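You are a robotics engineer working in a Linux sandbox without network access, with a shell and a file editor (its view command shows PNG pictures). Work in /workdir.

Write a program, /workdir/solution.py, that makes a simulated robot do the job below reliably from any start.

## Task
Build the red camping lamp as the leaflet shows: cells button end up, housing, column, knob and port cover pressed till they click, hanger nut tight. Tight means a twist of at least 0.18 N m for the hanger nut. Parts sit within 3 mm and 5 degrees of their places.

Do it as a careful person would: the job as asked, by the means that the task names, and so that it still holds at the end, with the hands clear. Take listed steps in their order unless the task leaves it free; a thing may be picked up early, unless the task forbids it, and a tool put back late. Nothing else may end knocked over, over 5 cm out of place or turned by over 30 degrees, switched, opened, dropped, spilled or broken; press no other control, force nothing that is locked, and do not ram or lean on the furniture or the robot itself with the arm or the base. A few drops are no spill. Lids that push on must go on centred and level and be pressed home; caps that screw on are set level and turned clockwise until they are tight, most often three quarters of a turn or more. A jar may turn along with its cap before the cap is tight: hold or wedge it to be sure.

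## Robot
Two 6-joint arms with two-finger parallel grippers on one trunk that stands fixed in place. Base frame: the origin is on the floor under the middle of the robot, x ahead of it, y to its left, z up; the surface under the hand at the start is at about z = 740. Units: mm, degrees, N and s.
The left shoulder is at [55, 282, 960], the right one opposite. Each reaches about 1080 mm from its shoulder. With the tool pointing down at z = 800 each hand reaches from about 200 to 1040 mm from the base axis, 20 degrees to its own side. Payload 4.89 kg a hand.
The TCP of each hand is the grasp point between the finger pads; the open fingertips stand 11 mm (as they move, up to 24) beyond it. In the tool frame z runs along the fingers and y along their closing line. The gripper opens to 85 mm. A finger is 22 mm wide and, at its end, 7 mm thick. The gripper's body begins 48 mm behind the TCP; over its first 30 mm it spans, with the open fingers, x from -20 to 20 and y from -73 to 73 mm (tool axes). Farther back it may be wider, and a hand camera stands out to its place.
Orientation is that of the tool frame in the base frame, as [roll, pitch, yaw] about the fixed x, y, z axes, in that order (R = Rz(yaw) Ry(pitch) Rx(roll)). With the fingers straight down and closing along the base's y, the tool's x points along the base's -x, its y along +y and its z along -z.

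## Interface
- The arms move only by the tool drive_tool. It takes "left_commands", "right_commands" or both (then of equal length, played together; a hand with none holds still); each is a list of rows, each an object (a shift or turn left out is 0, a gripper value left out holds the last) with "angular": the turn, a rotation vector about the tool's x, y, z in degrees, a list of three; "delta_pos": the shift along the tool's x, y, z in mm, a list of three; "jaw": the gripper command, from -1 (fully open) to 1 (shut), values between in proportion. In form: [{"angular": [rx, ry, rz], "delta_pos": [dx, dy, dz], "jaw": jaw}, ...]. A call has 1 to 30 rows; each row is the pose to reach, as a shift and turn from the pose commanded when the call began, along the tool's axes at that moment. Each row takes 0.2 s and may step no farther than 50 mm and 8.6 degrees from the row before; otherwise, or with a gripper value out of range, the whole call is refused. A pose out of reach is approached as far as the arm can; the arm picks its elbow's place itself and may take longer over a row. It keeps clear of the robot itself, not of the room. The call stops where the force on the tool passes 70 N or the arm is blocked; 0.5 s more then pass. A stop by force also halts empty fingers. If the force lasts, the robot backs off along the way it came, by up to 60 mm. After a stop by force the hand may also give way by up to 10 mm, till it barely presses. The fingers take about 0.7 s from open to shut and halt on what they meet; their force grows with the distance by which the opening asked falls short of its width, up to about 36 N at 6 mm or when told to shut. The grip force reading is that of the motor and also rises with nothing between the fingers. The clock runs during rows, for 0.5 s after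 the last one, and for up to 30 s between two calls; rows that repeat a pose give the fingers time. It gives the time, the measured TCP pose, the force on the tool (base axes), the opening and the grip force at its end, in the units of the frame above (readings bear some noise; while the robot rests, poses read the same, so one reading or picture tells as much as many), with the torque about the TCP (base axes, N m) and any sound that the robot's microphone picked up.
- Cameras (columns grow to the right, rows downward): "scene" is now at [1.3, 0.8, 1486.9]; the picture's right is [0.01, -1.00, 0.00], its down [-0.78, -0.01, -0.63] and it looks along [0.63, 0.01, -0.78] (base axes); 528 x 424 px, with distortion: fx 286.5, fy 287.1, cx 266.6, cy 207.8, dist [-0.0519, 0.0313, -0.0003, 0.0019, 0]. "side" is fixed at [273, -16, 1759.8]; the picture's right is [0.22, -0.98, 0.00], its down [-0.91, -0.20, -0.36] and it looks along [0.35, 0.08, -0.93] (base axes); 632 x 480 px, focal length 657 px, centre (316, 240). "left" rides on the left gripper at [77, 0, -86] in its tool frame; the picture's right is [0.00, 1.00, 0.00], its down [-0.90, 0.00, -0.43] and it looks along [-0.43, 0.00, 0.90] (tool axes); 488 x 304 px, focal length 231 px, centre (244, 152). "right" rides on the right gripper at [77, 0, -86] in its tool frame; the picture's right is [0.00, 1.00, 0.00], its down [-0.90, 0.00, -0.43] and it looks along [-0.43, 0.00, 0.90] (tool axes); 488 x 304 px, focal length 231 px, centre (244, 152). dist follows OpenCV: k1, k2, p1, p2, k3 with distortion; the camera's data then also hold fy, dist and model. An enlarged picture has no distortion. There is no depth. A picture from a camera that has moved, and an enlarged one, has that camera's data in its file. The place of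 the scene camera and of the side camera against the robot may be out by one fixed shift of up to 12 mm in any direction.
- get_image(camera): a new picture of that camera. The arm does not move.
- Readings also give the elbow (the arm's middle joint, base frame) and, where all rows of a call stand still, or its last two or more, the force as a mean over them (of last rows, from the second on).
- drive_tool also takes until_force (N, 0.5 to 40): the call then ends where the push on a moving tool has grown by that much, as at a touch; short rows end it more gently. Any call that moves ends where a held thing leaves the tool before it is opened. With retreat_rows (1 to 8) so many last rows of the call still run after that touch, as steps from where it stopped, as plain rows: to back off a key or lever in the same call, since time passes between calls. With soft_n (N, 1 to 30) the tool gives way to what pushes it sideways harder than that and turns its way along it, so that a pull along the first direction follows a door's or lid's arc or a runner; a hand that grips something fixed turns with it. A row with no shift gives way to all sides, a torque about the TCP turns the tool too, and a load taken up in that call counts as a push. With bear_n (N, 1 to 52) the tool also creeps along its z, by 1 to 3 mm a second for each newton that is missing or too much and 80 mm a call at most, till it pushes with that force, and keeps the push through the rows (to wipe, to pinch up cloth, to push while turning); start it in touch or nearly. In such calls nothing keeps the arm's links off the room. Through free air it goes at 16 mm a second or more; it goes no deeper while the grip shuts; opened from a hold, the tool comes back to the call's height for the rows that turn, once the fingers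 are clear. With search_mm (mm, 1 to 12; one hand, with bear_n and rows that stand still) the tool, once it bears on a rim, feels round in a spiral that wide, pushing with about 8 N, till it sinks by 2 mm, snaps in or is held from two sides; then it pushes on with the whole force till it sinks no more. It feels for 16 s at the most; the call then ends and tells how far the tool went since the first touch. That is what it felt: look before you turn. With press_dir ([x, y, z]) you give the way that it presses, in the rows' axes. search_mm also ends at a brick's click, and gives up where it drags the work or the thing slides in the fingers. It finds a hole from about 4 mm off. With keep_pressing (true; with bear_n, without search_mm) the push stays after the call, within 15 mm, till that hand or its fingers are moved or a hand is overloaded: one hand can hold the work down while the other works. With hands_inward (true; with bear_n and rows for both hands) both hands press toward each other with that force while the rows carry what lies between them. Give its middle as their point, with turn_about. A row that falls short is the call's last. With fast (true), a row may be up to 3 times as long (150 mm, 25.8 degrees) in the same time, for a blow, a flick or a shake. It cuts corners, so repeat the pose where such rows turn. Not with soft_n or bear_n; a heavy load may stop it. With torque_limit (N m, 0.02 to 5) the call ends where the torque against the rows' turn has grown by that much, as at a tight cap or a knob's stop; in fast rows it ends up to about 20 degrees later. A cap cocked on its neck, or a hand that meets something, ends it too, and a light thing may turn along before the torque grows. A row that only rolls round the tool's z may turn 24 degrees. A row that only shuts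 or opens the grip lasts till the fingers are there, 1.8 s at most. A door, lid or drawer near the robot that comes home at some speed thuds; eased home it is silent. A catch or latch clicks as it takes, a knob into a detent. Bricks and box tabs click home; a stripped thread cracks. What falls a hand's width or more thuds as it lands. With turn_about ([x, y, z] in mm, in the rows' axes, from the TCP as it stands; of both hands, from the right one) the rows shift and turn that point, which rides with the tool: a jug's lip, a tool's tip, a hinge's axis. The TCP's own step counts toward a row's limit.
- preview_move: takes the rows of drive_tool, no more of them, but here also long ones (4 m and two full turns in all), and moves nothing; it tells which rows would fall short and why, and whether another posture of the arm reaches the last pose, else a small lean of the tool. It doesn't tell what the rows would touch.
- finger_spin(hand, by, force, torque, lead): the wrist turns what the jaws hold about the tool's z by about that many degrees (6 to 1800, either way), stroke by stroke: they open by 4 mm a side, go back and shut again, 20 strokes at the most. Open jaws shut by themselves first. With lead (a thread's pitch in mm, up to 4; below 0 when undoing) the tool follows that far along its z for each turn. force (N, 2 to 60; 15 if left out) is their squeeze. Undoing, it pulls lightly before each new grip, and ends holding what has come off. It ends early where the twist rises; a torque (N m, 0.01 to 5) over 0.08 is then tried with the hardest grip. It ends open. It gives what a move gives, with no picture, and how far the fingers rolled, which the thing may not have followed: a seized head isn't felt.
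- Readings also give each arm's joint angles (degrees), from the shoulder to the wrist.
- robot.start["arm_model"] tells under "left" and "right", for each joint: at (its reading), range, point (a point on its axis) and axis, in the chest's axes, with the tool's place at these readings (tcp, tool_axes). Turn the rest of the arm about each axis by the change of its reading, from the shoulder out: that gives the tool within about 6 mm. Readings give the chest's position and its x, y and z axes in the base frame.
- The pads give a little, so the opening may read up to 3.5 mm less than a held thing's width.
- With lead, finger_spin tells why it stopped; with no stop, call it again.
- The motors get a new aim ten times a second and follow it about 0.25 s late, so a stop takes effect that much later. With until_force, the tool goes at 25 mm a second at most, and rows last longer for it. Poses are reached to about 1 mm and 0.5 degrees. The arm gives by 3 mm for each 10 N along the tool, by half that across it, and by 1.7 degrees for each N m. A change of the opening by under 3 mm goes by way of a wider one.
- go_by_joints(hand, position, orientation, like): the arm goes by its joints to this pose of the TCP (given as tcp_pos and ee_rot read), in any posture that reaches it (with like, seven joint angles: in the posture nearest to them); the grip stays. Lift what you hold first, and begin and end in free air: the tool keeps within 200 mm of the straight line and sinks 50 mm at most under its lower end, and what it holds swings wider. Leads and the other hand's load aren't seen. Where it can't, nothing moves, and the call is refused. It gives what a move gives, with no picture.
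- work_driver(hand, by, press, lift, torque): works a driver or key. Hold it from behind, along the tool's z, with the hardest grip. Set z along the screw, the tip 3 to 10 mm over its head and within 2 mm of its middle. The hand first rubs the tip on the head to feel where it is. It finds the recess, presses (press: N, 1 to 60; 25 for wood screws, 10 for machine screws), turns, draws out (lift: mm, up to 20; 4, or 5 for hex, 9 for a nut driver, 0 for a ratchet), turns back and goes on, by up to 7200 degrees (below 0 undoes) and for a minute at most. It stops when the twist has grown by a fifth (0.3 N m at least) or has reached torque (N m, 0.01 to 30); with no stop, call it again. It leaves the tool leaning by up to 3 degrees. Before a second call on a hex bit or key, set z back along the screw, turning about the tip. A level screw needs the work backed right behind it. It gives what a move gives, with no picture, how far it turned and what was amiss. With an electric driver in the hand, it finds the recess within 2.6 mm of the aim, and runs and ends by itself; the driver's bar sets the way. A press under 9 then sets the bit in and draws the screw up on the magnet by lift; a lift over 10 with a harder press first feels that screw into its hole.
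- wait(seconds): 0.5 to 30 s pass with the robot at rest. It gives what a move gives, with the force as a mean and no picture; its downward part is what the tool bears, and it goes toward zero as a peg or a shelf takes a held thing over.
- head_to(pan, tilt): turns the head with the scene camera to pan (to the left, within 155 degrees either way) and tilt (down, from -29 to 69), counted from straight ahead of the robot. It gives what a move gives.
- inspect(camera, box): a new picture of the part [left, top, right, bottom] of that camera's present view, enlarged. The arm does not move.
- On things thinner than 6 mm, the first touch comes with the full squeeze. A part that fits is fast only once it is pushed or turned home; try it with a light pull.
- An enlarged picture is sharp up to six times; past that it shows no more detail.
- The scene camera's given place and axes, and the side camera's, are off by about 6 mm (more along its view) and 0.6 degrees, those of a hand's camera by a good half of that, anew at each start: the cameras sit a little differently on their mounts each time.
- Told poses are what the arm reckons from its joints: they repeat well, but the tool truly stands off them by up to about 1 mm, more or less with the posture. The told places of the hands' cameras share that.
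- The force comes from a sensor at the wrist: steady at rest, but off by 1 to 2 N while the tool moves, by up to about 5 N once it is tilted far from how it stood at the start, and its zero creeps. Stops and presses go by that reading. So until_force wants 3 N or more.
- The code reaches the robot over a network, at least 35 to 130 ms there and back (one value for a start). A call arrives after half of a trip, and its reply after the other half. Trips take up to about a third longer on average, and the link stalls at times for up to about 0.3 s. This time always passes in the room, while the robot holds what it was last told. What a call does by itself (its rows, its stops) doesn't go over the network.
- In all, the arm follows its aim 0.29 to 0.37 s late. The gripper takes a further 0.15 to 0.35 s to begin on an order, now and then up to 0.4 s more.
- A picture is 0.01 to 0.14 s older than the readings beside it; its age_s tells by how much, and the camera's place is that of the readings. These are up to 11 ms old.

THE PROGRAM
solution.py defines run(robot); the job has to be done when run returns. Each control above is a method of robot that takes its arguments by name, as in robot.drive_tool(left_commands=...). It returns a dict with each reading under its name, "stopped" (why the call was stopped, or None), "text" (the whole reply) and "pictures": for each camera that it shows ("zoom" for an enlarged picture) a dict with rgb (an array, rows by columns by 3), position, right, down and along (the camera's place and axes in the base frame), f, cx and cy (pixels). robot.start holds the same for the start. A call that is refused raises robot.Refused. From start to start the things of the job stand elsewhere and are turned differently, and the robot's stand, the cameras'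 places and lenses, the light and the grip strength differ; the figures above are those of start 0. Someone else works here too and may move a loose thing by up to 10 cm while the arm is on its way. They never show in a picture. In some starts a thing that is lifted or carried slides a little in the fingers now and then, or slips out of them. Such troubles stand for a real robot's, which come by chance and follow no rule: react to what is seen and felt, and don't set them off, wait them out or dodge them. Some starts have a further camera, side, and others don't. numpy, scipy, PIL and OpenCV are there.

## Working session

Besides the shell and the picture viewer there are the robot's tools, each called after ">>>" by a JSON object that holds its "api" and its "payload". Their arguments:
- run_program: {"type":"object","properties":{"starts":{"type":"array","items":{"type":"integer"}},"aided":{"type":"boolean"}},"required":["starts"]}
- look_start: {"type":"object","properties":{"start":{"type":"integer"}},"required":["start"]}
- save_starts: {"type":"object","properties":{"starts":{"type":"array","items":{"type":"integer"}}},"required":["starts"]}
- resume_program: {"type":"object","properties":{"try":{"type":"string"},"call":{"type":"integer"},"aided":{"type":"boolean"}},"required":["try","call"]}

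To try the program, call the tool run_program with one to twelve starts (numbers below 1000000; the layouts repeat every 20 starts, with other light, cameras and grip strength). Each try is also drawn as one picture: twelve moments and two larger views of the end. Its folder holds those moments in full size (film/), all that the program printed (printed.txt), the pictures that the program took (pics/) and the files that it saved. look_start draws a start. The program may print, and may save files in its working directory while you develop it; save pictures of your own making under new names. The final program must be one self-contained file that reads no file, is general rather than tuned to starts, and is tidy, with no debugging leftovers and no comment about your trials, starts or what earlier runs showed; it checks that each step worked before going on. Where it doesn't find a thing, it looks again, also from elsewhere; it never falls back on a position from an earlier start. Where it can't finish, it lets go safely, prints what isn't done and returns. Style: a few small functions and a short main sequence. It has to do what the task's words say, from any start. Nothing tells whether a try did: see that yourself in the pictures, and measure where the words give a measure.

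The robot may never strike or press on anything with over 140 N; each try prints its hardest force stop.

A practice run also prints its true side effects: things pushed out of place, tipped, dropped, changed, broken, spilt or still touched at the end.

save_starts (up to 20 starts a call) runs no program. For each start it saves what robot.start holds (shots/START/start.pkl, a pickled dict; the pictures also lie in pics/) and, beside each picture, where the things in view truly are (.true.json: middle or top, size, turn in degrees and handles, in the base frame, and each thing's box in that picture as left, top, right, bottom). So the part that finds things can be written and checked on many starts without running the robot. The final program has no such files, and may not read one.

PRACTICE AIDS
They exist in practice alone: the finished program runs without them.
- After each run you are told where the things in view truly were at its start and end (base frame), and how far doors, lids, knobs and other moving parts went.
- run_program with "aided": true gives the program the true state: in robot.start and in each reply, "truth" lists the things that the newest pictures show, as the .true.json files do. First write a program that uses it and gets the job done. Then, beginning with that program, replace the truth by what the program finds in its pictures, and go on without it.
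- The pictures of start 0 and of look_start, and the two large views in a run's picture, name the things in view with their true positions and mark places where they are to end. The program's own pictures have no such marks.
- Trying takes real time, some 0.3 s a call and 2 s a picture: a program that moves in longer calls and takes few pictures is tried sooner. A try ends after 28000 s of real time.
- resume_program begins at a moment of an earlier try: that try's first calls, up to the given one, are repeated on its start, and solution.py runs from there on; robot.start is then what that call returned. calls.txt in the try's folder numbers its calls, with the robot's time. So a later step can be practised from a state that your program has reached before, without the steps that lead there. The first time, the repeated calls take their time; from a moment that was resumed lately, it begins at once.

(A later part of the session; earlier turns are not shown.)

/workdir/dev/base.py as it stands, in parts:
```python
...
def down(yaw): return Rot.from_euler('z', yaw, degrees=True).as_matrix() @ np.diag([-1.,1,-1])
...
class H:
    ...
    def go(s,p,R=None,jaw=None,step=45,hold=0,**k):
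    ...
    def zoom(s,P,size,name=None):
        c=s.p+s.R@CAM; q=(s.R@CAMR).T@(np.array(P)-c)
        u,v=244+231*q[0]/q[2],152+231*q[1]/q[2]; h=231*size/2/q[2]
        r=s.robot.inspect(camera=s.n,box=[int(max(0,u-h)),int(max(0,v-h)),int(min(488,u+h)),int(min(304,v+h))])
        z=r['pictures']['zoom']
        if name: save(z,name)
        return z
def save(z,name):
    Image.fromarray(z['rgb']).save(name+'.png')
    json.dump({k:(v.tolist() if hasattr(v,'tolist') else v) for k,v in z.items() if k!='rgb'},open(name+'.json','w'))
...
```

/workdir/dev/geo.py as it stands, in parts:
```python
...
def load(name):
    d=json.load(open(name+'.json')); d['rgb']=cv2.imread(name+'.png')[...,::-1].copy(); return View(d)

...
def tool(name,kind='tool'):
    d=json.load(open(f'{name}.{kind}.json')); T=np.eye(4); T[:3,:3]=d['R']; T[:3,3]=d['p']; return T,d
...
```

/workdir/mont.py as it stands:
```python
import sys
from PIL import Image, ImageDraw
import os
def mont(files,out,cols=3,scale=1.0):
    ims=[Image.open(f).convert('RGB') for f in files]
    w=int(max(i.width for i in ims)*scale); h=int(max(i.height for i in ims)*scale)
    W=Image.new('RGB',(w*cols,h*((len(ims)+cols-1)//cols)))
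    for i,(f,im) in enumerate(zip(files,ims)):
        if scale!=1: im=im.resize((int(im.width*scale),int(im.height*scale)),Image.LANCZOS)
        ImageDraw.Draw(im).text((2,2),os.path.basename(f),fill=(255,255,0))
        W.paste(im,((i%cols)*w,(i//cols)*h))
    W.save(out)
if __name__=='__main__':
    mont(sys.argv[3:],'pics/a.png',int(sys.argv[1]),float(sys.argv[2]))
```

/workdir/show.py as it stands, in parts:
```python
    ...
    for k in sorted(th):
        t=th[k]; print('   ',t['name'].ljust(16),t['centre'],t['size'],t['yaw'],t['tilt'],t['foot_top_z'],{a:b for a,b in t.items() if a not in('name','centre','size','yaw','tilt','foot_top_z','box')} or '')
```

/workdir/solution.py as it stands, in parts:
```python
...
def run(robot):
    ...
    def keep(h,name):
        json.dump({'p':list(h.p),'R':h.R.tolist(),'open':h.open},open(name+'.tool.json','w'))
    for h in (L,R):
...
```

View /workdir/pics/a.png

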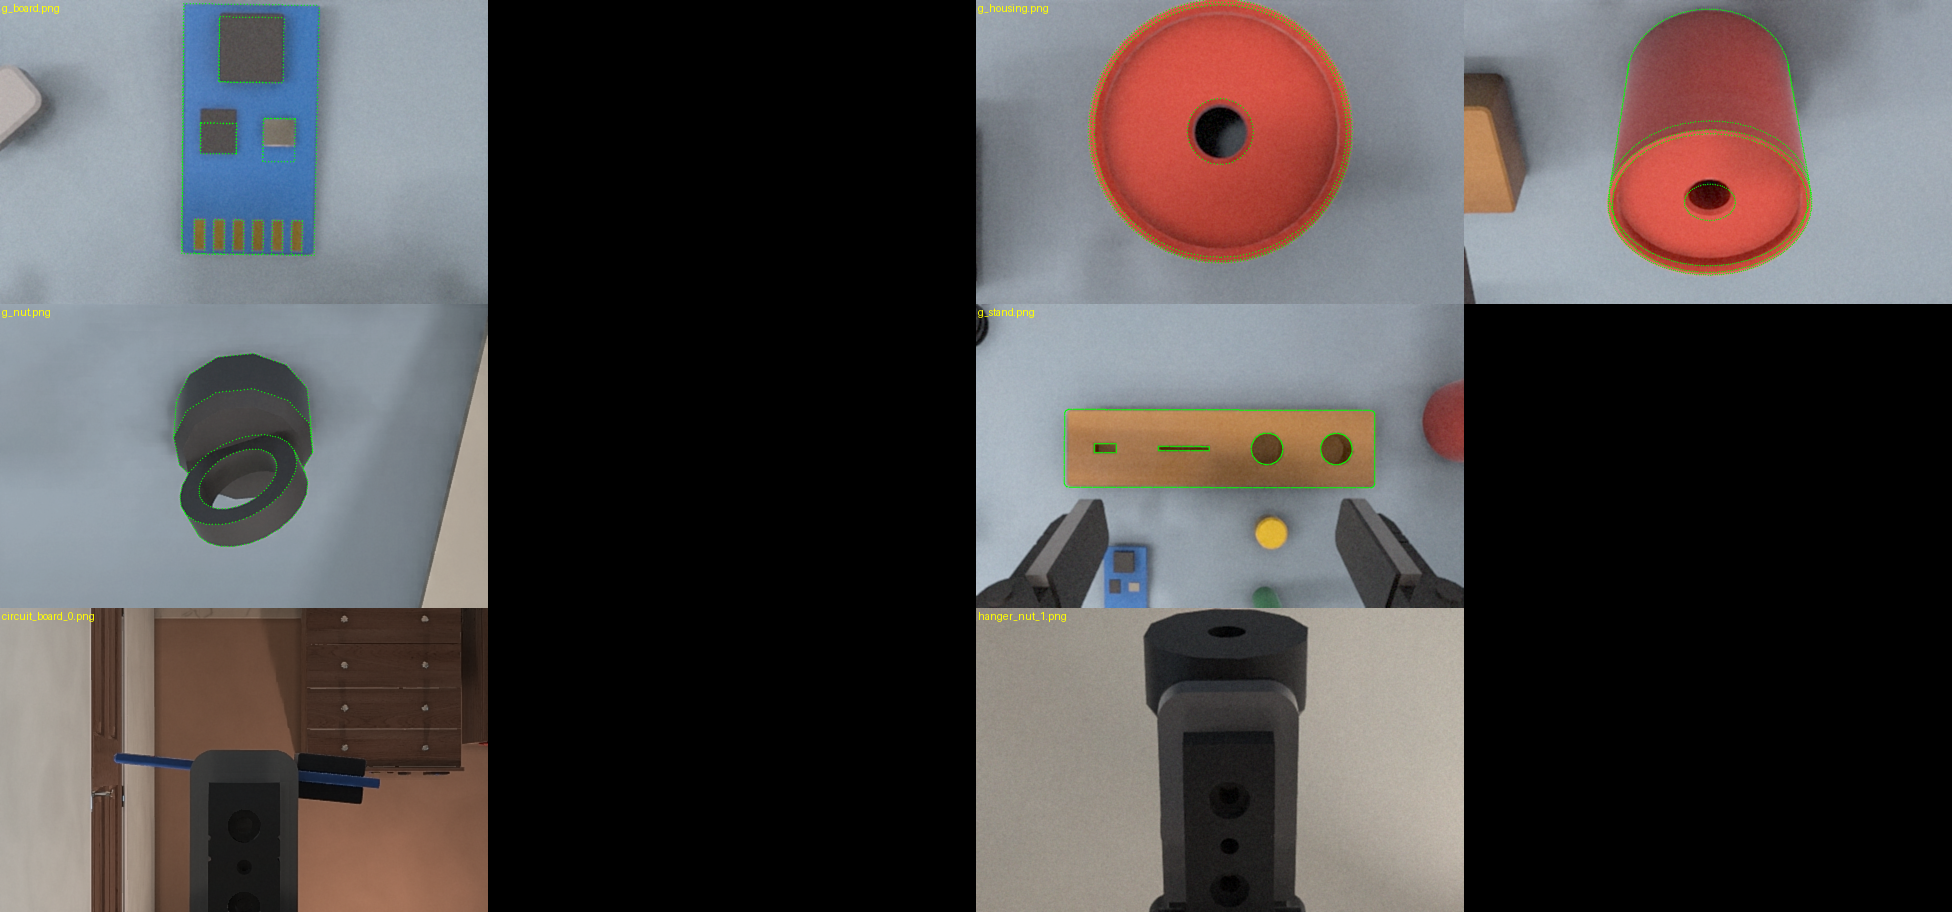

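```bash
cd /workdir
python3 - <<'E'
import json,glob
for c in('left','right','scene'):
    print(c,sorted(set((round(d['f']),d['cx'],d['cy'],'dist' in d) for d in (json.load(open(f)) for f in glob.glob(f'/workdir/shots/*/pics/000_{c}.json')))))
from PIL import Image
for c in('left','right','scene'): print(set(Image.open(f).size for f in glob.glob(f'/workdir/shots/*/pics/000_{c}.png')))
import pickle,numpy as np
for s in range(20):
    d=pickle.load(open(f'/workdir/shots/{s}/start.pkl','rb')); print(s,d['left_tcp_pos'],d['left_ee_rot'],d['right_tcp_pos'],d['right_ee_rot'],d['head pan, tilt'],d['chest position'],d['left_opening'])
E
cat > dev/p4.py <<'E'
def run(robot):
    L=H(robot,'left'); R=H(robot,'right')
    def keep(h,name,z):
        save(z,name); json.dump({'p':list(h.p),'R':h.R.tolist(),'open':h.open},open(name+'.tool.json','w'))
    L.go([420,430,1010],down(0)); R.go([420,-430,1010],down(0))
    r=robot.head_to(pan=0,tilt=48)
    r=robot.get_image(camera='scene'); h,w=r['pictures']['scene']['rgb'].shape[:2]
    things=list(r['truth'])
    save(robot.inspect(camera='scene',box=[w//6,h//8,w-w//6,h-h//3])['pictures']['zoom'],'scene')
    for h in (L,R):
        keep(h,'fing_'+h.n,robot.inspect(camera=h.n,box=[100,150,388,304])['pictures']['zoom'])
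    for h,s in((L,1),(R,-1)):
        for k,(x,y) in enumerate([(450,400),(620,400),(790,380),(760,120),(620,120),(450,120)]):
            h.go([x,s*y,1000],down(0))
            r=robot.inspect(camera=h.n,box=[50,0,438,242])
            keep(h,f'sv_{h.n}{k}',r['pictures']['zoom'])
            things+=[t for t in r['truth'] if not any(u['name']==t['name'] and np.linalg.norm(np.subtract(u['centre'],t['centre']))<3 for u in things)]
        for k,t in enumerate(things):
            c=t['centre']
            if 'stand' in t['name'] or t['name']=='leaflet' or (c[1]>0)!=(s>0): continue
            z=max(t['foot_top_z'][1]+60,875)
            h.go([c[0]-25,c[1],z],down(0))
            keep(h,f"cl_{t['name'].replace(' ','_')}_{k}",h.zoom(c,max(t['size'])+50))
        h.go([h.p[0],h.p[1],950]); h.go([420,s*430,1010])
    json.dump(things,open('things.json','w'))
E
cat dev/base.py dev/p4.py > solution.py
```

```text
left [(231, 244.0, 152.0, False)]
right [(231, 244.0, 152.0, False)]
scene [(206, 266.6, 207.8, True), (212, 266.6, 207.8, True), (215, 266.6, 207.8, True), (223, 266.6, 207.8, True), (228, 266.6, 207.8, True), (229, 266.6, 207.8, True), (240, 266.6, 207.8, True), (244, 266.6, 207.8, True), (246, 266.6, 207.8, True), (248, 266.6, 207.8, True), (252, 266.6, 207.8, True), (257, 266.6, 207.8, True), (260, 266.6, 207.8, True), (262, 266.6, 207.8, True), (266, 266.6, 207.8, True), (270, 266.6, 207.8, True), (272, 266.6, 207.8, True), (279, 266.6, 207.8, True), (286, 266.6, 207.8, True), (289, 266.6, 207.8, True)]
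{(488, 304)}
{(488, 304)}
{(528, 424)}
0 [573.4, 266.3, 1042.2] [180.0, 0.0, 180.0] [597.6, -242.5, 1066.3] [180.0, 0.0, 180.0] [0.5, 51.0] [0.2, 0.0, 960.0] 85.3
1 [534.1, 170.8, 1005.5] [180.0, 0.0, -179.9] [620.8, -318.4, 1042.6] [180.0, -0.1, -179.9] [-6.5, 37.4] [-0.1, -0.0, 960.1] 85.3
2 [524.4, 198.8, 1089.1] [180.0, 0.1, -180.0] [573.7, -261.5, 1001.6] [-180.0, 0.0, 180.0] [-1.2, 47.6] [-0.0, 0.1, 959.7] 85.2
3 [623.8, 180.1, 993.5] [180.0, 0.0, -180.0] [607.0, -420.2, 1026.4] [180.0, -0.1, -179.9] [-4.7, 50.3] [-0.0, -0.1, 960.1] 85.1
4 [627.6, 136.1, 1045.2] [180.0, 0.0, -179.9] [557.9, -395.3, 1024.0] [-179.9, 0.0, -179.9] [-8.2, 50.8] [0.1, -0.2, 959.9] 85.0
5 [553.7, 87.2, 1081.4] [180.0, 0.0, -180.0] [399.6, -393.3, 1075.2] [-180.0, 0.0, 180.0] [-0.1, 50.7] [0.0, 0.0, 959.9] 85.1
6 [574.4, 202.9, 1079.5] [180.0, 0.0, -180.0] [515.2, -221.4, 1083.1] [179.9, 0.0, 180.0] [-0.3, 45.8] [0.1, -0.1, 960.0] 85.1
7 [560.1, 22.4, 1090.1] [179.9, 0.0, -179.9] [604.8, -502.7, 1012.5] [180.0, 0.0, -180.0] [-6.3, 49.7] [-0.1, 0.2, 960.1] 85.1
8 [696.9, 290.4, 1033.3] [-180.0, 0.0, -179.9] [697.8, -336.0, 1002.2] [180.0, 0.0, -179.9] [2.6, 48.9] [0.0, 0.0, 959.8] 85.1
9 [682.2, 256.2, 1040.3] [180.0, 0.0, 180.0] [518.7, -212.8, 1077.8] [180.0, 0.0, 180.0] [-12.4, 48.0] [-0.1, -0.1, 960.1] 85.2
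10 [627.4, 113.1, 1018.4] [180.0, 0.0, -180.0] [606.8, -316.3, 1021.1] [-179.7, -0.1, -179.6] [-0.2, 48.9] [-0.1, 0.0, 959.8] 85.3
11 [646.6, 241.4, 1017.2] [180.0, 0.0, -180.0] [688.1, -393.2, 1028.1] [180.0, 0.0, 180.0] [2.0, 48.9] [0.1, -0.2, 960.0] 85.3
12 [560.2, 12.8, 1071.0] [180.0, 0.0, -180.0] [549.4, -491.1, 1064.6] [180.0, 0.0, 180.0] [-9.4, 49.5] [-0.0, 0.1, 960.0] 85.1
13 [671.7, 242.7, 1062.7] [-180.0, 0.2, 180.0] [695.6, -348.2, 1035.1] [-179.8, 0.1, -179.9] [8.7, 54.4] [-0.1, -0.1, 960.2] 85.1
14 [587.5, 213.5, 1010.7] [179.9, 0.1, 179.9] [663.8, -287.0, 996.8] [180.0, 0.0, 180.0] [1.8, 46.9] [0.0, -0.1, 960.0] 85.3
15 [501.5, 250.2, 1067.1] [180.0, 0.0, -180.0] [657.6, -339.7, 1021.4] [-180.0, 0.0, -179.9] [7.9, 42.6] [0.1, 0.2, 960.2] 85.2
16 [595.9, 110.4, 1016.9] [180.0, -0.1, 179.9] [577.6, -354.2, 996.5] [-180.0, 0.0, -179.9] [-2.7, 44.4] [0.0, 0.2, 960.1] 85.2
17 [542.9, 139.2, 1065.5] [-180.0, -0.1, 180.0] [655.0, -387.7, 1019.7] [-179.9, -0.1, 180.0] [0.1, 50.5] [0.1, 0.1, 960.0] 85.2
18 [571.1, 216.8, 992.1] [180.0, 0.0, -180.0] [530.6, -179.4, 999.9] [-180.0, -0.1, -180.0] [8.2, 48.6] [-0.1, -0.1, 960.0] 85.3
19 [587.5, 215.2, 1070.6] [180.0, 0.1, -180.0] [528.2, -186.9, 1091.4] [-180.0, 0.0, 180.0] [-0.3, 49.1] [-0.0, -0.1, 960.1] 85.1
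```

>>> {"api": "run_program", "payload": {"starts": [20,21,22,23,24,25,26,27,28,29], "aided": true}}

```text
start 20: the program ran to its end; ended at 61 s after 61 calls; force stops 0; side effects: none; picture: runs/006_start20/film.png
truly, at the start (base frame, mm): lamp base middle [639.0, 0.0, 758.0], turned -152.0 degrees; green cell middle [813.0, 394.0, 773.0], turned -39.0 degrees; green cell middle [711.0, 277.0, 773.0], turned 140.0 degrees; circuit board middle [701.0, 178.0, 744.0], turned -91.0 degrees; cooling ring middle [517.0, 62.0, 746.0], turned 0.0 degrees; reflector cone middle [797.0, -286.0, 749.0], turned -136.0 degrees; white diffuser middle [661.0, -252.0, 777.0], turned -47.0 degrees; red hood middle [704.0, -381.0, 746.0], turned 93.0 degrees; red housing middle [585.0, 418.0, 772.0], turned -70.0 degrees; yellow knob middle [661.0, 279.0, 748.0], turned 146.0 degrees; port cover middle [696.0, 125.0, 748.0], turned 131.0 degrees; light column middle [574.0, -135.0, 799.0], turned -80.0 degrees; hanger nut middle [855.0, -185.0, 759.0], turned 112.0 degrees; cell stand middle [605.0, 245.0, 751.0], turned -90.0 degrees; column stand middle [574.0, -135.0, 748.0], turned -80.0 degrees; leaflet middle [896.0, 69.0, 873.0], turned -94.0 degrees
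truly, at the end (base frame, mm): lamp base middle [639.0, 0.0, 758.0], turned -152.0 degrees; green cell middle [813.0, 394.0, 773.0], turned -39.0 degrees; green cell middle [711.0, 277.0, 773.0], turned 140.0 degrees; circuit board middle [701.0, 178.0, 744.0], turned -91.0 degrees; cooling ring middle [517.0, 62.0, 746.0], turned 0.0 degrees; reflector cone middle [797.0, -286.0, 749.0], turned -136.0 degrees; white diffuser middle [661.0, -252.0, 777.0], turned -47.0 degrees; red hood middle [704.0, -381.0, 746.0], turned 93.0 degrees; red housing middle [585.0, 418.0, 772.0], turned -70.0 degrees; yellow knob middle [661.0, 279.0, 748.0], turned 146.0 degrees; port cover middle [696.0, 125.0, 748.0], turned 131.0 degrees; light column middle [574.0, -135.0, 799.0], turned -80.0 degrees; hanger nut middle [855.0, -185.0, 759.0], turned 112.0 degrees; cell stand middle [605.0, 245.0, 751.0], turned -90.0 degrees; column stand middle [574.0, -135.0, 748.0], turned -80.0 degrees

start 21: the program ran to its end; ended at 66 s after 61 calls; force stops 0; side effects: none; picture: runs/006_start21/film.png
truly, at the start (base frame, mm): lamp base middle [683.0, -24.0, 758.0], turned -93.0 degrees; green cell middle [544.0, 342.0, 773.0], turned 150.0 degrees; green cell middle [711.0, 116.0, 773.0], turned -160.0 degrees; circuit board middle [802.0, 13.0, 744.0], turned -145.0 degrees; cooling ring middle [911.0, -302.0, 746.0], turned 98.0 degrees; reflector cone middle [633.0, -188.0, 749.0], turned -118.0 degrees; white diffuser middle [677.0, -446.0, 777.0], turned 151.0 degrees; red hood middle [574.0, -70.0, 746.0], turned 57.0 degrees; red housing middle [759.0, 390.0, 772.0], turned -128.0 degrees; yellow knob middle [794.0, 97.0, 748.0], turned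 -123.0 degrees; port cover middle [794.0, 180.0, 748.0], turned 153.0 degrees; light column middle [552.0, -159.0, 799.0], turned -87.0 degrees; hanger nut middle [722.0, -194.0, 759.0], turned 97.0 degrees; cell stand middle [655.0, 195.0, 751.0], turned -90.0 degrees; leaflet middle [961.0, -28.0, 873.0], turned -91.0 degrees; column stand middle [552.0, -159.0, 748.0], turned -87.0 degrees
truly, at the end (base frame, mm): lamp base middle [683.0, -24.0, 758.0], turned -93.0 degrees; green cell middle [544.0, 342.0, 773.0], turned 150.0 degrees; green cell middle [711.0, 116.0, 773.0], turned -160.0 degrees; circuit board middle [802.0, 13.0, 744.0], turned -145.0 degrees; cooling ring middle [911.0, -302.0, 746.0], turned 98.0 degrees; reflector cone middle [633.0, -188.0, 749.0], turned -118.0 degrees; white diffuser middle [677.0, -446.0, 777.0], turned 151.0 degrees; red hood middle [574.0, -70.0, 746.0], turned 57.0 degrees; red housing middle [759.0, 390.0, 772.0], turned -128.0 degrees; yellow knob middle [794.0, 97.0, 748.0], turned -123.0 degrees; port cover middle [794.0, 180.0, 748.0], turned 153.0 degrees; light column middle [552.0, -159.0, 799.0], turned -87.0 degrees; hanger nut middle [722.0, -194.0, 759.0], turned 97.0 degrees; column stand middle [552.0, -159.0, 748.0], turned -87.0 degrees; cell stand middle [655.0, 195.0, 751.0], turned -90.0 degrees

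start 22: the program ran to its end; ended at 68 s after 61 calls; force stops 0; side effects: none; picture: runs/006_start22/film.png
truly, at the start (base frame, mm): lamp base middle [637.0, -56.0, 758.0], turned 1.0 degrees; green cell middle [477.0, 344.0, 773.0], turned 152.0 degrees; green cell middle [468.0, 88.0, 773.0], turned -165.0 degrees; circuit board middle [654.0, 346.0, 744.0], turned -89.0 degrees; cooling ring middle [677.0, -399.0, 746.0], turned 84.0 degrees; reflector cone middle [731.0, -478.0, 749.0], turned 26.0 degrees; white diffuser middle [702.0, -240.0, 777.0], turned -164.0 degrees; red hood middle [523.0, -151.0, 746.0], turned 72.0 degrees; red housing middle [876.0, 236.0, 772.0], turned -148.0 degrees; yellow knob middle [511.0, 10.0, 748.0], turned -81.0 degrees; port cover middle [644.0, -168.0, 748.0], turned 2.0 degrees; light column middle [620.0, -226.0, 799.0], turned -92.0 degrees; hanger nut middle [718.0, -327.0, 759.0], turned 44.0 degrees; column stand middle [620.0, -226.0, 748.0], turned -92.0 degrees; cell stand middle [605.0, 145.0, 751.0], turned -90.0 degrees; leaflet middle [901.0, -59.0, 873.0], turned -92.0 degrees
truly, at the end (base frame, mm): lamp base middle [637.0, -56.0, 758.0], turned 1.0 degrees; green cell middle [477.0, 344.0, 773.0], turned 152.0 degrees; green cell middle [468.0, 88.0, 773.0], turned -165.0 degrees; circuit board middle [654.0, 346.0, 744.0], turned -89.0 degrees; cooling ring middle [677.0, -399.0, 746.0], turned 84.0 degrees; reflector cone middle [731.0, -478.0, 749.0], turned 26.0 degrees; white diffuser middle [702.0, -240.0, 777.0], turned -164.0 degrees; red hood middle [523.0, -151.0, 746.0], turned 72.0 degrees; red housing middle [876.0, 236.0, 772.0], turned -148.0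 degrees; yellow knob middle [511.0, 10.0, 748.0], turned -81.0 degrees; port cover middle [644.0, -168.0, 748.0], turned 2.0 degrees; light column middle [620.0, -226.0, 799.0], turned -92.0 degrees; hanger nut middle [718.0, -327.0, 759.0], turned 44.0 degrees; column stand middle [620.0, -226.0, 748.0], turned -92.0 degrees; cell stand middle [605.0, 145.0, 751.0], turned -90.0 degrees

start 23: the program ran to its end; ended at 66 s after 61 calls; force stops 0; side effects: none; picture: runs/006_start23/film.png
truly, at the start (base frame, mm): lamp base middle [530.0, -25.0, 758.0], turned -175.0 degrees; green cell middle [706.0, -44.0, 773.0], turned 62.0 degrees; green cell middle [698.0, 5.0, 773.0], turned 163.0 degrees; circuit board middle [770.0, -24.0, 744.0], turned -108.0 degrees; cooling ring middle [770.0, -256.0, 746.0], turned 38.0 degrees; reflector cone middle [691.0, -504.0, 749.0], turned 172.0 degrees; white diffuser middle [667.0, -248.0, 777.0], turned -7.0 degrees; red hood middle [693.0, -406.0, 746.0], turned 34.0 degrees; red housing middle [538.0, 298.0, 772.0], turned -57.0 degrees; yellow knob middle [792.0, 54.0, 748.0], turned 60.0 degrees; port cover middle [776.0, -168.0, 748.0], turned -91.0 degrees; light column middle [594.0, -134.0, 799.0], turned -107.0 degrees; hanger nut middle [575.0, -298.0, 759.0], turned 160.0 degrees; cell stand middle [655.0, 145.0, 751.0], turned -90.0 degrees; column stand middle [594.0, -134.0, 748.0], turned -107.0 degrees
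truly, at the end (base frame, mm): lamp base middle [530.0, -25.0, 758.0], turned -175.0 degrees; green cell middle [706.0, -44.0, 773.0], turned 62.0 degrees; green cell middle [698.0, 5.0, 773.0], turned 163.0 degrees; circuit board middle [770.0, -24.0, 744.0], turned -108.0 degrees; cooling ring middle [770.0, -256.0, 746.0], turned 38.0 degrees; reflector cone middle [691.0, -504.0, 749.0], turned 172.0 degrees; white diffuser middle [667.0, -248.0, 777.0], turned -7.0 degrees; red hood middle [693.0, -406.0, 746.0], turned 34.0 degrees; red housing middle [538.0, 298.0, 772.0], turned -57.0 degrees; yellow knob middle [792.0, 54.0, 748.0], turned 60.0 degrees; port cover middle [776.0, -168.0, 748.0], turned -91.0 degrees; light column middle [594.0, -134.0, 799.0], turned -107.0 degrees; hanger nut middle [575.0, -298.0, 759.0], turned 160.0 degrees; column stand middle [594.0, -134.0, 748.0], turned -107.0 degrees

start 24: the program ran to its end; ended at 64 s after 61 calls; force stops 0; side effects: none; picture: runs/006_start24/film.png
truly, at the start (base frame, mm): lamp base middle [651.0, -8.0, 758.0], turned -85.0 degrees; green cell middle [665.0, 170.0, 773.0], turned 95.0 degrees; green cell middle [766.0, 76.0, 773.0], turned 27.0 degrees; circuit board middle [482.0, 269.0, 744.0], turned 122.0 degrees; cooling ring middle [591.0, -497.0, 746.0], turned 155.0 degrees; reflector cone middle [698.0, -386.0, 749.0], turned 10.0 degrees; white diffuser middle [564.0, -224.0, 777.0], turned 56.0 degrees; red hood middle [688.0, -285.0, 746.0], turned 143.0 degrees; red housing middle [678.0, 266.0, 772.0], turned 5.0 degrees; yellow knob middle [572.0, -62.0, 748.0], turned -147.0 degrees; port cover middle [505.0, 27.0, 748.0], turned 6.0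 degrees; light column middle [474.0, -80.0, 799.0], turned -97.0 degrees; hanger nut middle [465.0, -404.0, 759.0], turned -9.0 degrees; cell stand middle [605.0, 195.0, 751.0], turned -90.0 degrees; leaflet middle [908.0, 1.0, 873.0], turned -87.0 degrees; column stand middle [474.0, -80.0, 748.0], turned -97.0 degrees
truly, at the end (base frame, mm): lamp base middle [651.0, -8.0, 758.0], turned -85.0 degrees; green cell middle [665.0, 170.0, 773.0], turned 95.0 degrees; green cell middle [766.0, 76.0, 773.0], turned 27.0 degrees; circuit board middle [482.0, 269.0, 744.0], turned 122.0 degrees; cooling ring middle [591.0, -497.0, 746.0], turned 155.0 degrees; reflector cone middle [698.0, -386.0, 749.0], turned 10.0 degrees; white diffuser middle [564.0, -224.0, 777.0], turned 56.0 degrees; red hood middle [688.0, -285.0, 746.0], turned 143.0 degrees; red housing middle [678.0, 266.0, 772.0], turned 5.0 degrees; yellow knob middle [572.0, -62.0, 748.0], turned -147.0 degrees; port cover middle [505.0, 27.0, 748.0], turned 6.0 degrees; light column middle [474.0, -80.0, 799.0], turned -97.0 degrees; hanger nut middle [465.0, -404.0, 759.0], turned -9.0 degrees; cell stand middle [605.0, 195.0, 751.0], turned -90.0 degrees; column stand middle [474.0, -80.0, 748.0], turned -97.0 degrees

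start 25: the program ran to its end; ended at 68 s after 61 calls; force stops 0; side effects: none; picture: runs/006_start25/film.png
truly, at the start (base frame, mm): lamp base middle [562.0, -237.0, 758.0], turned 154.0 degrees; green cell middle [579.0, 359.0, 773.0], turned -82.0 degrees; green cell middle [673.0, 148.0, 773.0], turned -44.0 degrees; circuit board middle [762.0, -5.0, 744.0], turned 12.0 degrees; cooling ring middle [678.0, -57.0, 746.0], turned 124.0 degrees; reflector cone middle [473.0, 46.0, 749.0], turned 169.0 degrees; white diffuser middle [645.0, -455.0, 777.0], turned 177.0 degrees; red hood middle [566.0, -123.0, 746.0], turned -100.0 degrees; red housing middle [480.0, 386.0, 772.0], turned -146.0 degrees; yellow knob middle [677.0, 41.0, 748.0], turned -114.0 degrees; port cover middle [674.0, -135.0, 748.0], turned 131.0 degrees; light column middle [597.0, 7.0, 799.0], turned -57.0 degrees; hanger nut middle [579.0, -405.0, 759.0], turned 112.0 degrees; column stand middle [597.0, 7.0, 748.0], turned -57.0 degrees; cell stand middle [605.0, 245.0, 751.0], turned -90.0 degrees; leaflet middle [909.0, -28.0, 873.0], turned -91.0 degrees
truly, at the end (base frame, mm): lamp base middle [562.0, -237.0, 758.0], turned 154.0 degrees; green cell middle [579.0, 359.0, 773.0], turned -82.0 degrees; green cell middle [673.0, 148.0, 773.0], turned -44.0 degrees; circuit board middle [762.0, -5.0, 744.0], turned 12.0 degrees; cooling ring middle [678.0, -57.0, 746.0], turned 124.0 degrees; reflector cone middle [473.0, 46.0, 749.0], turned 169.0 degrees; white diffuser middle [645.0, -455.0, 777.0], turned 177.0 degrees; red hood middle [566.0, -123.0, 746.0], turned -100.0 degrees; red housing middle [480.0, 386.0, 772.0], turned -146.0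 degrees; yellow knob middle [677.0, 41.0, 748.0], turned -114.0 degrees; port cover middle [674.0, -135.0, 748.0], turned 131.0 degrees; light column middle [597.0, 7.0, 799.0], turned -57.0 degrees; hanger nut middle [579.0, -405.0, 759.0], turned 112.0 degrees; cell stand middle [605.0, 245.0, 751.0], turned -90.0 degrees

start 26: the program ran to its end; ended at 60 s after 61 calls; force stops 0; side effects: none; picture: runs/006_start26/film.png
truly, at the start (base frame, mm): lamp base middle [660.0, -35.0, 758.0], turned -90.0 degrees; green cell middle [734.0, 245.0, 773.0], turned -125.0 degrees; green cell middle [685.0, 62.0, 773.0], turned 38.0 degrees; circuit board middle [780.0, 118.0, 744.0], turned 153.0 degrees; cooling ring middle [617.0, -287.0, 746.0], turned 47.0 degrees; reflector cone middle [881.0, -328.0, 749.0], turned 7.0 degrees; white diffuser middle [768.0, -59.0, 777.0], turned 111.0 degrees; red hood middle [783.0, -196.0, 746.0], turned 54.0 degrees; red housing middle [851.0, 351.0, 772.0], turned -103.0 degrees; yellow knob middle [577.0, 59.0, 748.0], turned -10.0 degrees; port cover middle [731.0, 15.0, 748.0], turned -170.0 degrees; light column middle [664.0, -170.0, 799.0], turned -111.0 degrees; hanger nut middle [758.0, -415.0, 759.0], turned -108.0 degrees; column stand middle [664.0, -170.0, 748.0], turned -111.0 degrees; cell stand middle [655.0, 195.0, 751.0], turned -90.0 degrees
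truly, at the end (base frame, mm): lamp base middle [660.0, -35.0, 758.0], turned -90.0 degrees; green cell middle [734.0, 245.0, 773.0], turned -125.0 degrees; green cell middle [685.0, 62.0, 773.0], turned 38.0 degrees; circuit board middle [780.0, 118.0, 744.0], turned 153.0 degrees; cooling ring middle [617.0, -287.0, 746.0], turned 47.0 degrees; reflector cone middle [881.0, -328.0, 749.0], turned 7.0 degrees; white diffuser middle [768.0, -59.0, 777.0], turned 111.0 degrees; red hood middle [783.0, -196.0, 746.0], turned 54.0 degrees; red housing middle [851.0, 351.0, 772.0], turned -103.0 degrees; yellow knob middle [577.0, 59.0, 748.0], turned -10.0 degrees; port cover middle [731.0, 15.0, 748.0], turned -170.0 degrees; light column middle [664.0, -170.0, 799.0], turned -111.0 degrees; hanger nut middle [758.0, -415.0, 759.0], turned -108.0 degrees; cell stand middle [655.0, 195.0, 751.0], turned -90.0 degrees; column stand middle [664.0, -170.0, 748.0], turned -111.0 degrees

start 27: the program ran to its end; ended at 64 s after 61 calls; force stops 0; side effects: none; picture: runs/006_start27/film.png
truly, at the start (base frame, mm): lamp base middle [582.0, -44.0, 758.0], turned -1.0 degrees; green cell middle [640.0, 354.0, 773.0], turned 119.0 degrees; green cell middle [640.0, -129.0, 773.0], turned 89.0 degrees; circuit board middle [733.0, -42.0, 744.0], turned 56.0 degrees; cooling ring middle [681.0, -529.0, 746.0], turned -158.0 degrees; reflector cone middle [439.0, -368.0, 749.0], turned 177.0 degrees; white diffuser middle [455.0, -466.0, 777.0], turned -99.0 degrees; red hood middle [796.0, -347.0, 746.0], turned -108.0 degrees; red housing middle [769.0, 250.0, 772.0], turned 117.0 degrees; yellow knob middle [555.0, -187.0, 748.0],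 turned -35.0 degrees; port cover middle [678.0, -70.0, 748.0], turned 18.0 degrees; light column middle [635.0, -232.0, 799.0], turned -112.0 degrees; hanger nut middle [665.0, -304.0, 759.0], turned -72.0 degrees; cell stand middle [605.0, 145.0, 751.0], turned -90.0 degrees; column stand middle [635.0, -232.0, 748.0], turned -112.0 degrees; leaflet middle [891.0, -47.0, 873.0], turned -87.0 degrees
truly, at the end (base frame, mm): lamp base middle [582.0, -44.0, 758.0], turned -1.0 degrees; green cell middle [640.0, 354.0, 773.0], turned 119.0 degrees; green cell middle [640.0, -129.0, 773.0], turned 89.0 degrees; circuit board middle [733.0, -42.0, 744.0], turned 56.0 degrees; cooling ring middle [681.0, -529.0, 746.0], turned -158.0 degrees; reflector cone middle [439.0, -368.0, 749.0], turned 177.0 degrees; white diffuser middle [455.0, -466.0, 777.0], turned -99.0 degrees; red hood middle [796.0, -347.0, 746.0], turned -108.0 degrees; red housing middle [769.0, 250.0, 772.0], turned 117.0 degrees; yellow knob middle [555.0, -187.0, 748.0], turned -35.0 degrees; port cover middle [678.0, -70.0, 748.0], turned 18.0 degrees; light column middle [635.0, -232.0, 799.0], turned -112.0 degrees; hanger nut middle [665.0, -304.0, 759.0], turned -72.0 degrees; column stand middle [635.0, -232.0, 748.0], turned -112.0 degrees; cell stand middle [605.0, 145.0, 751.0], turned -90.0 degrees

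start 28: the program ran to its end; ended at 72 s after 61 calls; force stops 0; side effects: none; picture: runs/006_start28/film.png
truly, at the start (base frame, mm): lamp base middle [538.0, 4.0, 758.0], turned -172.0 degrees; green cell middle [554.0, 269.0, 773.0], turned -92.0 degrees; green cell middle [633.0, 76.0, 773.0], turned -53.0 degrees; circuit board middle [911.0, 269.0, 744.0], turned -119.0 degrees; cooling ring middle [668.0, -7.0, 746.0], turned -25.0 degrees; reflector cone middle [691.0, -311.0, 749.0], turned -112.0 degrees; white diffuser middle [713.0, -103.0, 777.0], turned 140.0 degrees; red hood middle [639.0, -210.0, 746.0], turned 153.0 degrees; red housing middle [630.0, 471.0, 772.0], turned 129.0 degrees; yellow knob middle [684.0, 82.0, 748.0], turned -98.0 degrees; port cover middle [561.0, 100.0, 748.0], turned 57.0 degrees; light column middle [605.0, -120.0, 799.0], turned -90.0 degrees; hanger nut middle [628.0, -335.0, 759.0], turned 93.0 degrees; column stand middle [605.0, -120.0, 748.0], turned -90.0 degrees; cell stand middle [605.0, 245.0, 751.0], turned -90.0 degrees
truly, at the end (base frame, mm): lamp base middle [538.0, 4.0, 758.0], turned -172.0 degrees; green cell middle [554.0, 269.0, 773.0], turned -92.0 degrees; green cell middle [633.0, 76.0, 773.0], turned -53.0 degrees; circuit board middle [911.0, 269.0, 744.0], turned -119.0 degrees; cooling ring middle [668.0, -7.0, 746.0], turned -25.0 degrees; reflector cone middle [691.0, -311.0, 749.0], turned -112.0 degrees; white diffuser middle [713.0, -103.0, 777.0], turned 140.0 degrees; red hood middle [639.0, -210.0, 746.0], turned 153.0 degrees; red housing middle [630.0, 471.0, 772.0], turned 129.0 degrees; yellow knob middle [684.0, 82.0, 748.0], turned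 -98.0 degrees; port cover middle [561.0, 100.0, 748.0], turned 57.0 degrees; light column middle [605.0, -120.0, 799.0], turned -90.0 degrees; hanger nut middle [628.0, -335.0, 759.0], turned 93.0 degrees; cell stand middle [605.0, 245.0, 751.0], turned -90.0 degrees; column stand middle [605.0, -120.0, 748.0], turned -90.0 degrees

start 29: the program ran to its end; ended at 67 s after 61 calls; force stops 0; side effects: none; picture: runs/006_start29/film.png
truly, at the start (base frame, mm): lamp base middle [575.0, 32.0, 758.0], turned -142.0 degrees; green cell middle [656.0, 270.0, 773.0], turned -10.0 degrees; green cell middle [682.0, 159.0, 773.0], turned -94.0 degrees; circuit board middle [793.0, 346.0, 744.0], turned -109.0 degrees; cooling ring middle [544.0, -329.0, 746.0], turned -146.0 degrees; reflector cone middle [411.0, -108.0, 749.0], turned 87.0 degrees; white diffuser middle [627.0, -449.0, 777.0], turned 71.0 degrees; red hood middle [712.0, -268.0, 746.0], turned -176.0 degrees; red housing middle [448.0, 185.0, 772.0], turned -49.0 degrees; yellow knob middle [682.0, 80.0, 748.0], turned 115.0 degrees; port cover middle [751.0, -20.0, 748.0], turned 176.0 degrees; light column middle [607.0, -118.0, 799.0], turned -119.0 degrees; hanger nut middle [844.0, -288.0, 759.0], turned -77.0 degrees; cell stand middle [605.0, 245.0, 751.0], turned -90.0 degrees; column stand middle [607.0, -118.0, 748.0], turned -119.0 degrees; leaflet middle [890.0, 65.0, 873.0], turned -94.0 degrees
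truly, at the end (base frame, mm): lamp base middle [575.0, 32.0, 758.0], turned -142.0 degrees; green cell middle [656.0, 270.0, 773.0], turned -10.0 degrees; green cell middle [682.0, 159.0, 773.0], turned -94.0 degrees; circuit board middle [793.0, 346.0, 744.0], turned -109.0 degrees; cooling ring middle [544.0, -329.0, 746.0], turned -146.0 degrees; reflector cone middle [411.0, -108.0, 749.0], turned 87.0 degrees; white diffuser middle [627.0, -449.0, 777.0], turned 71.0 degrees; red hood middle [712.0, -268.0, 746.0], turned -176.0 degrees; red housing middle [448.0, 185.0, 772.0], turned -49.0 degrees; yellow knob middle [682.0, 80.0, 748.0], turned 115.0 degrees; port cover middle [751.0, -20.0, 748.0], turned 176.0 degrees; light column middle [607.0, -118.0, 799.0], turned -119.0 degrees; hanger nut middle [844.0, -288.0, 759.0], turned -77.0 degrees; cell stand middle [605.0, 245.0, 751.0], turned -90.0 degrees; column stand middle [607.0, -118.0, 748.0], turned -119.0 degrees
```

```bash
cd /workdir
ls runs; python3 mont.py 4 0.8 runs/006_start28/sv_*.png runs/006_start2{1,6,8,9}/scene.png
```

```text
002_start0
003_start0
004_start0
005_start0
006_start20
006_start21
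006_start22
006_start23
006_start24
006_start25
006_start26
006_start27
006_start28
006_start29
```

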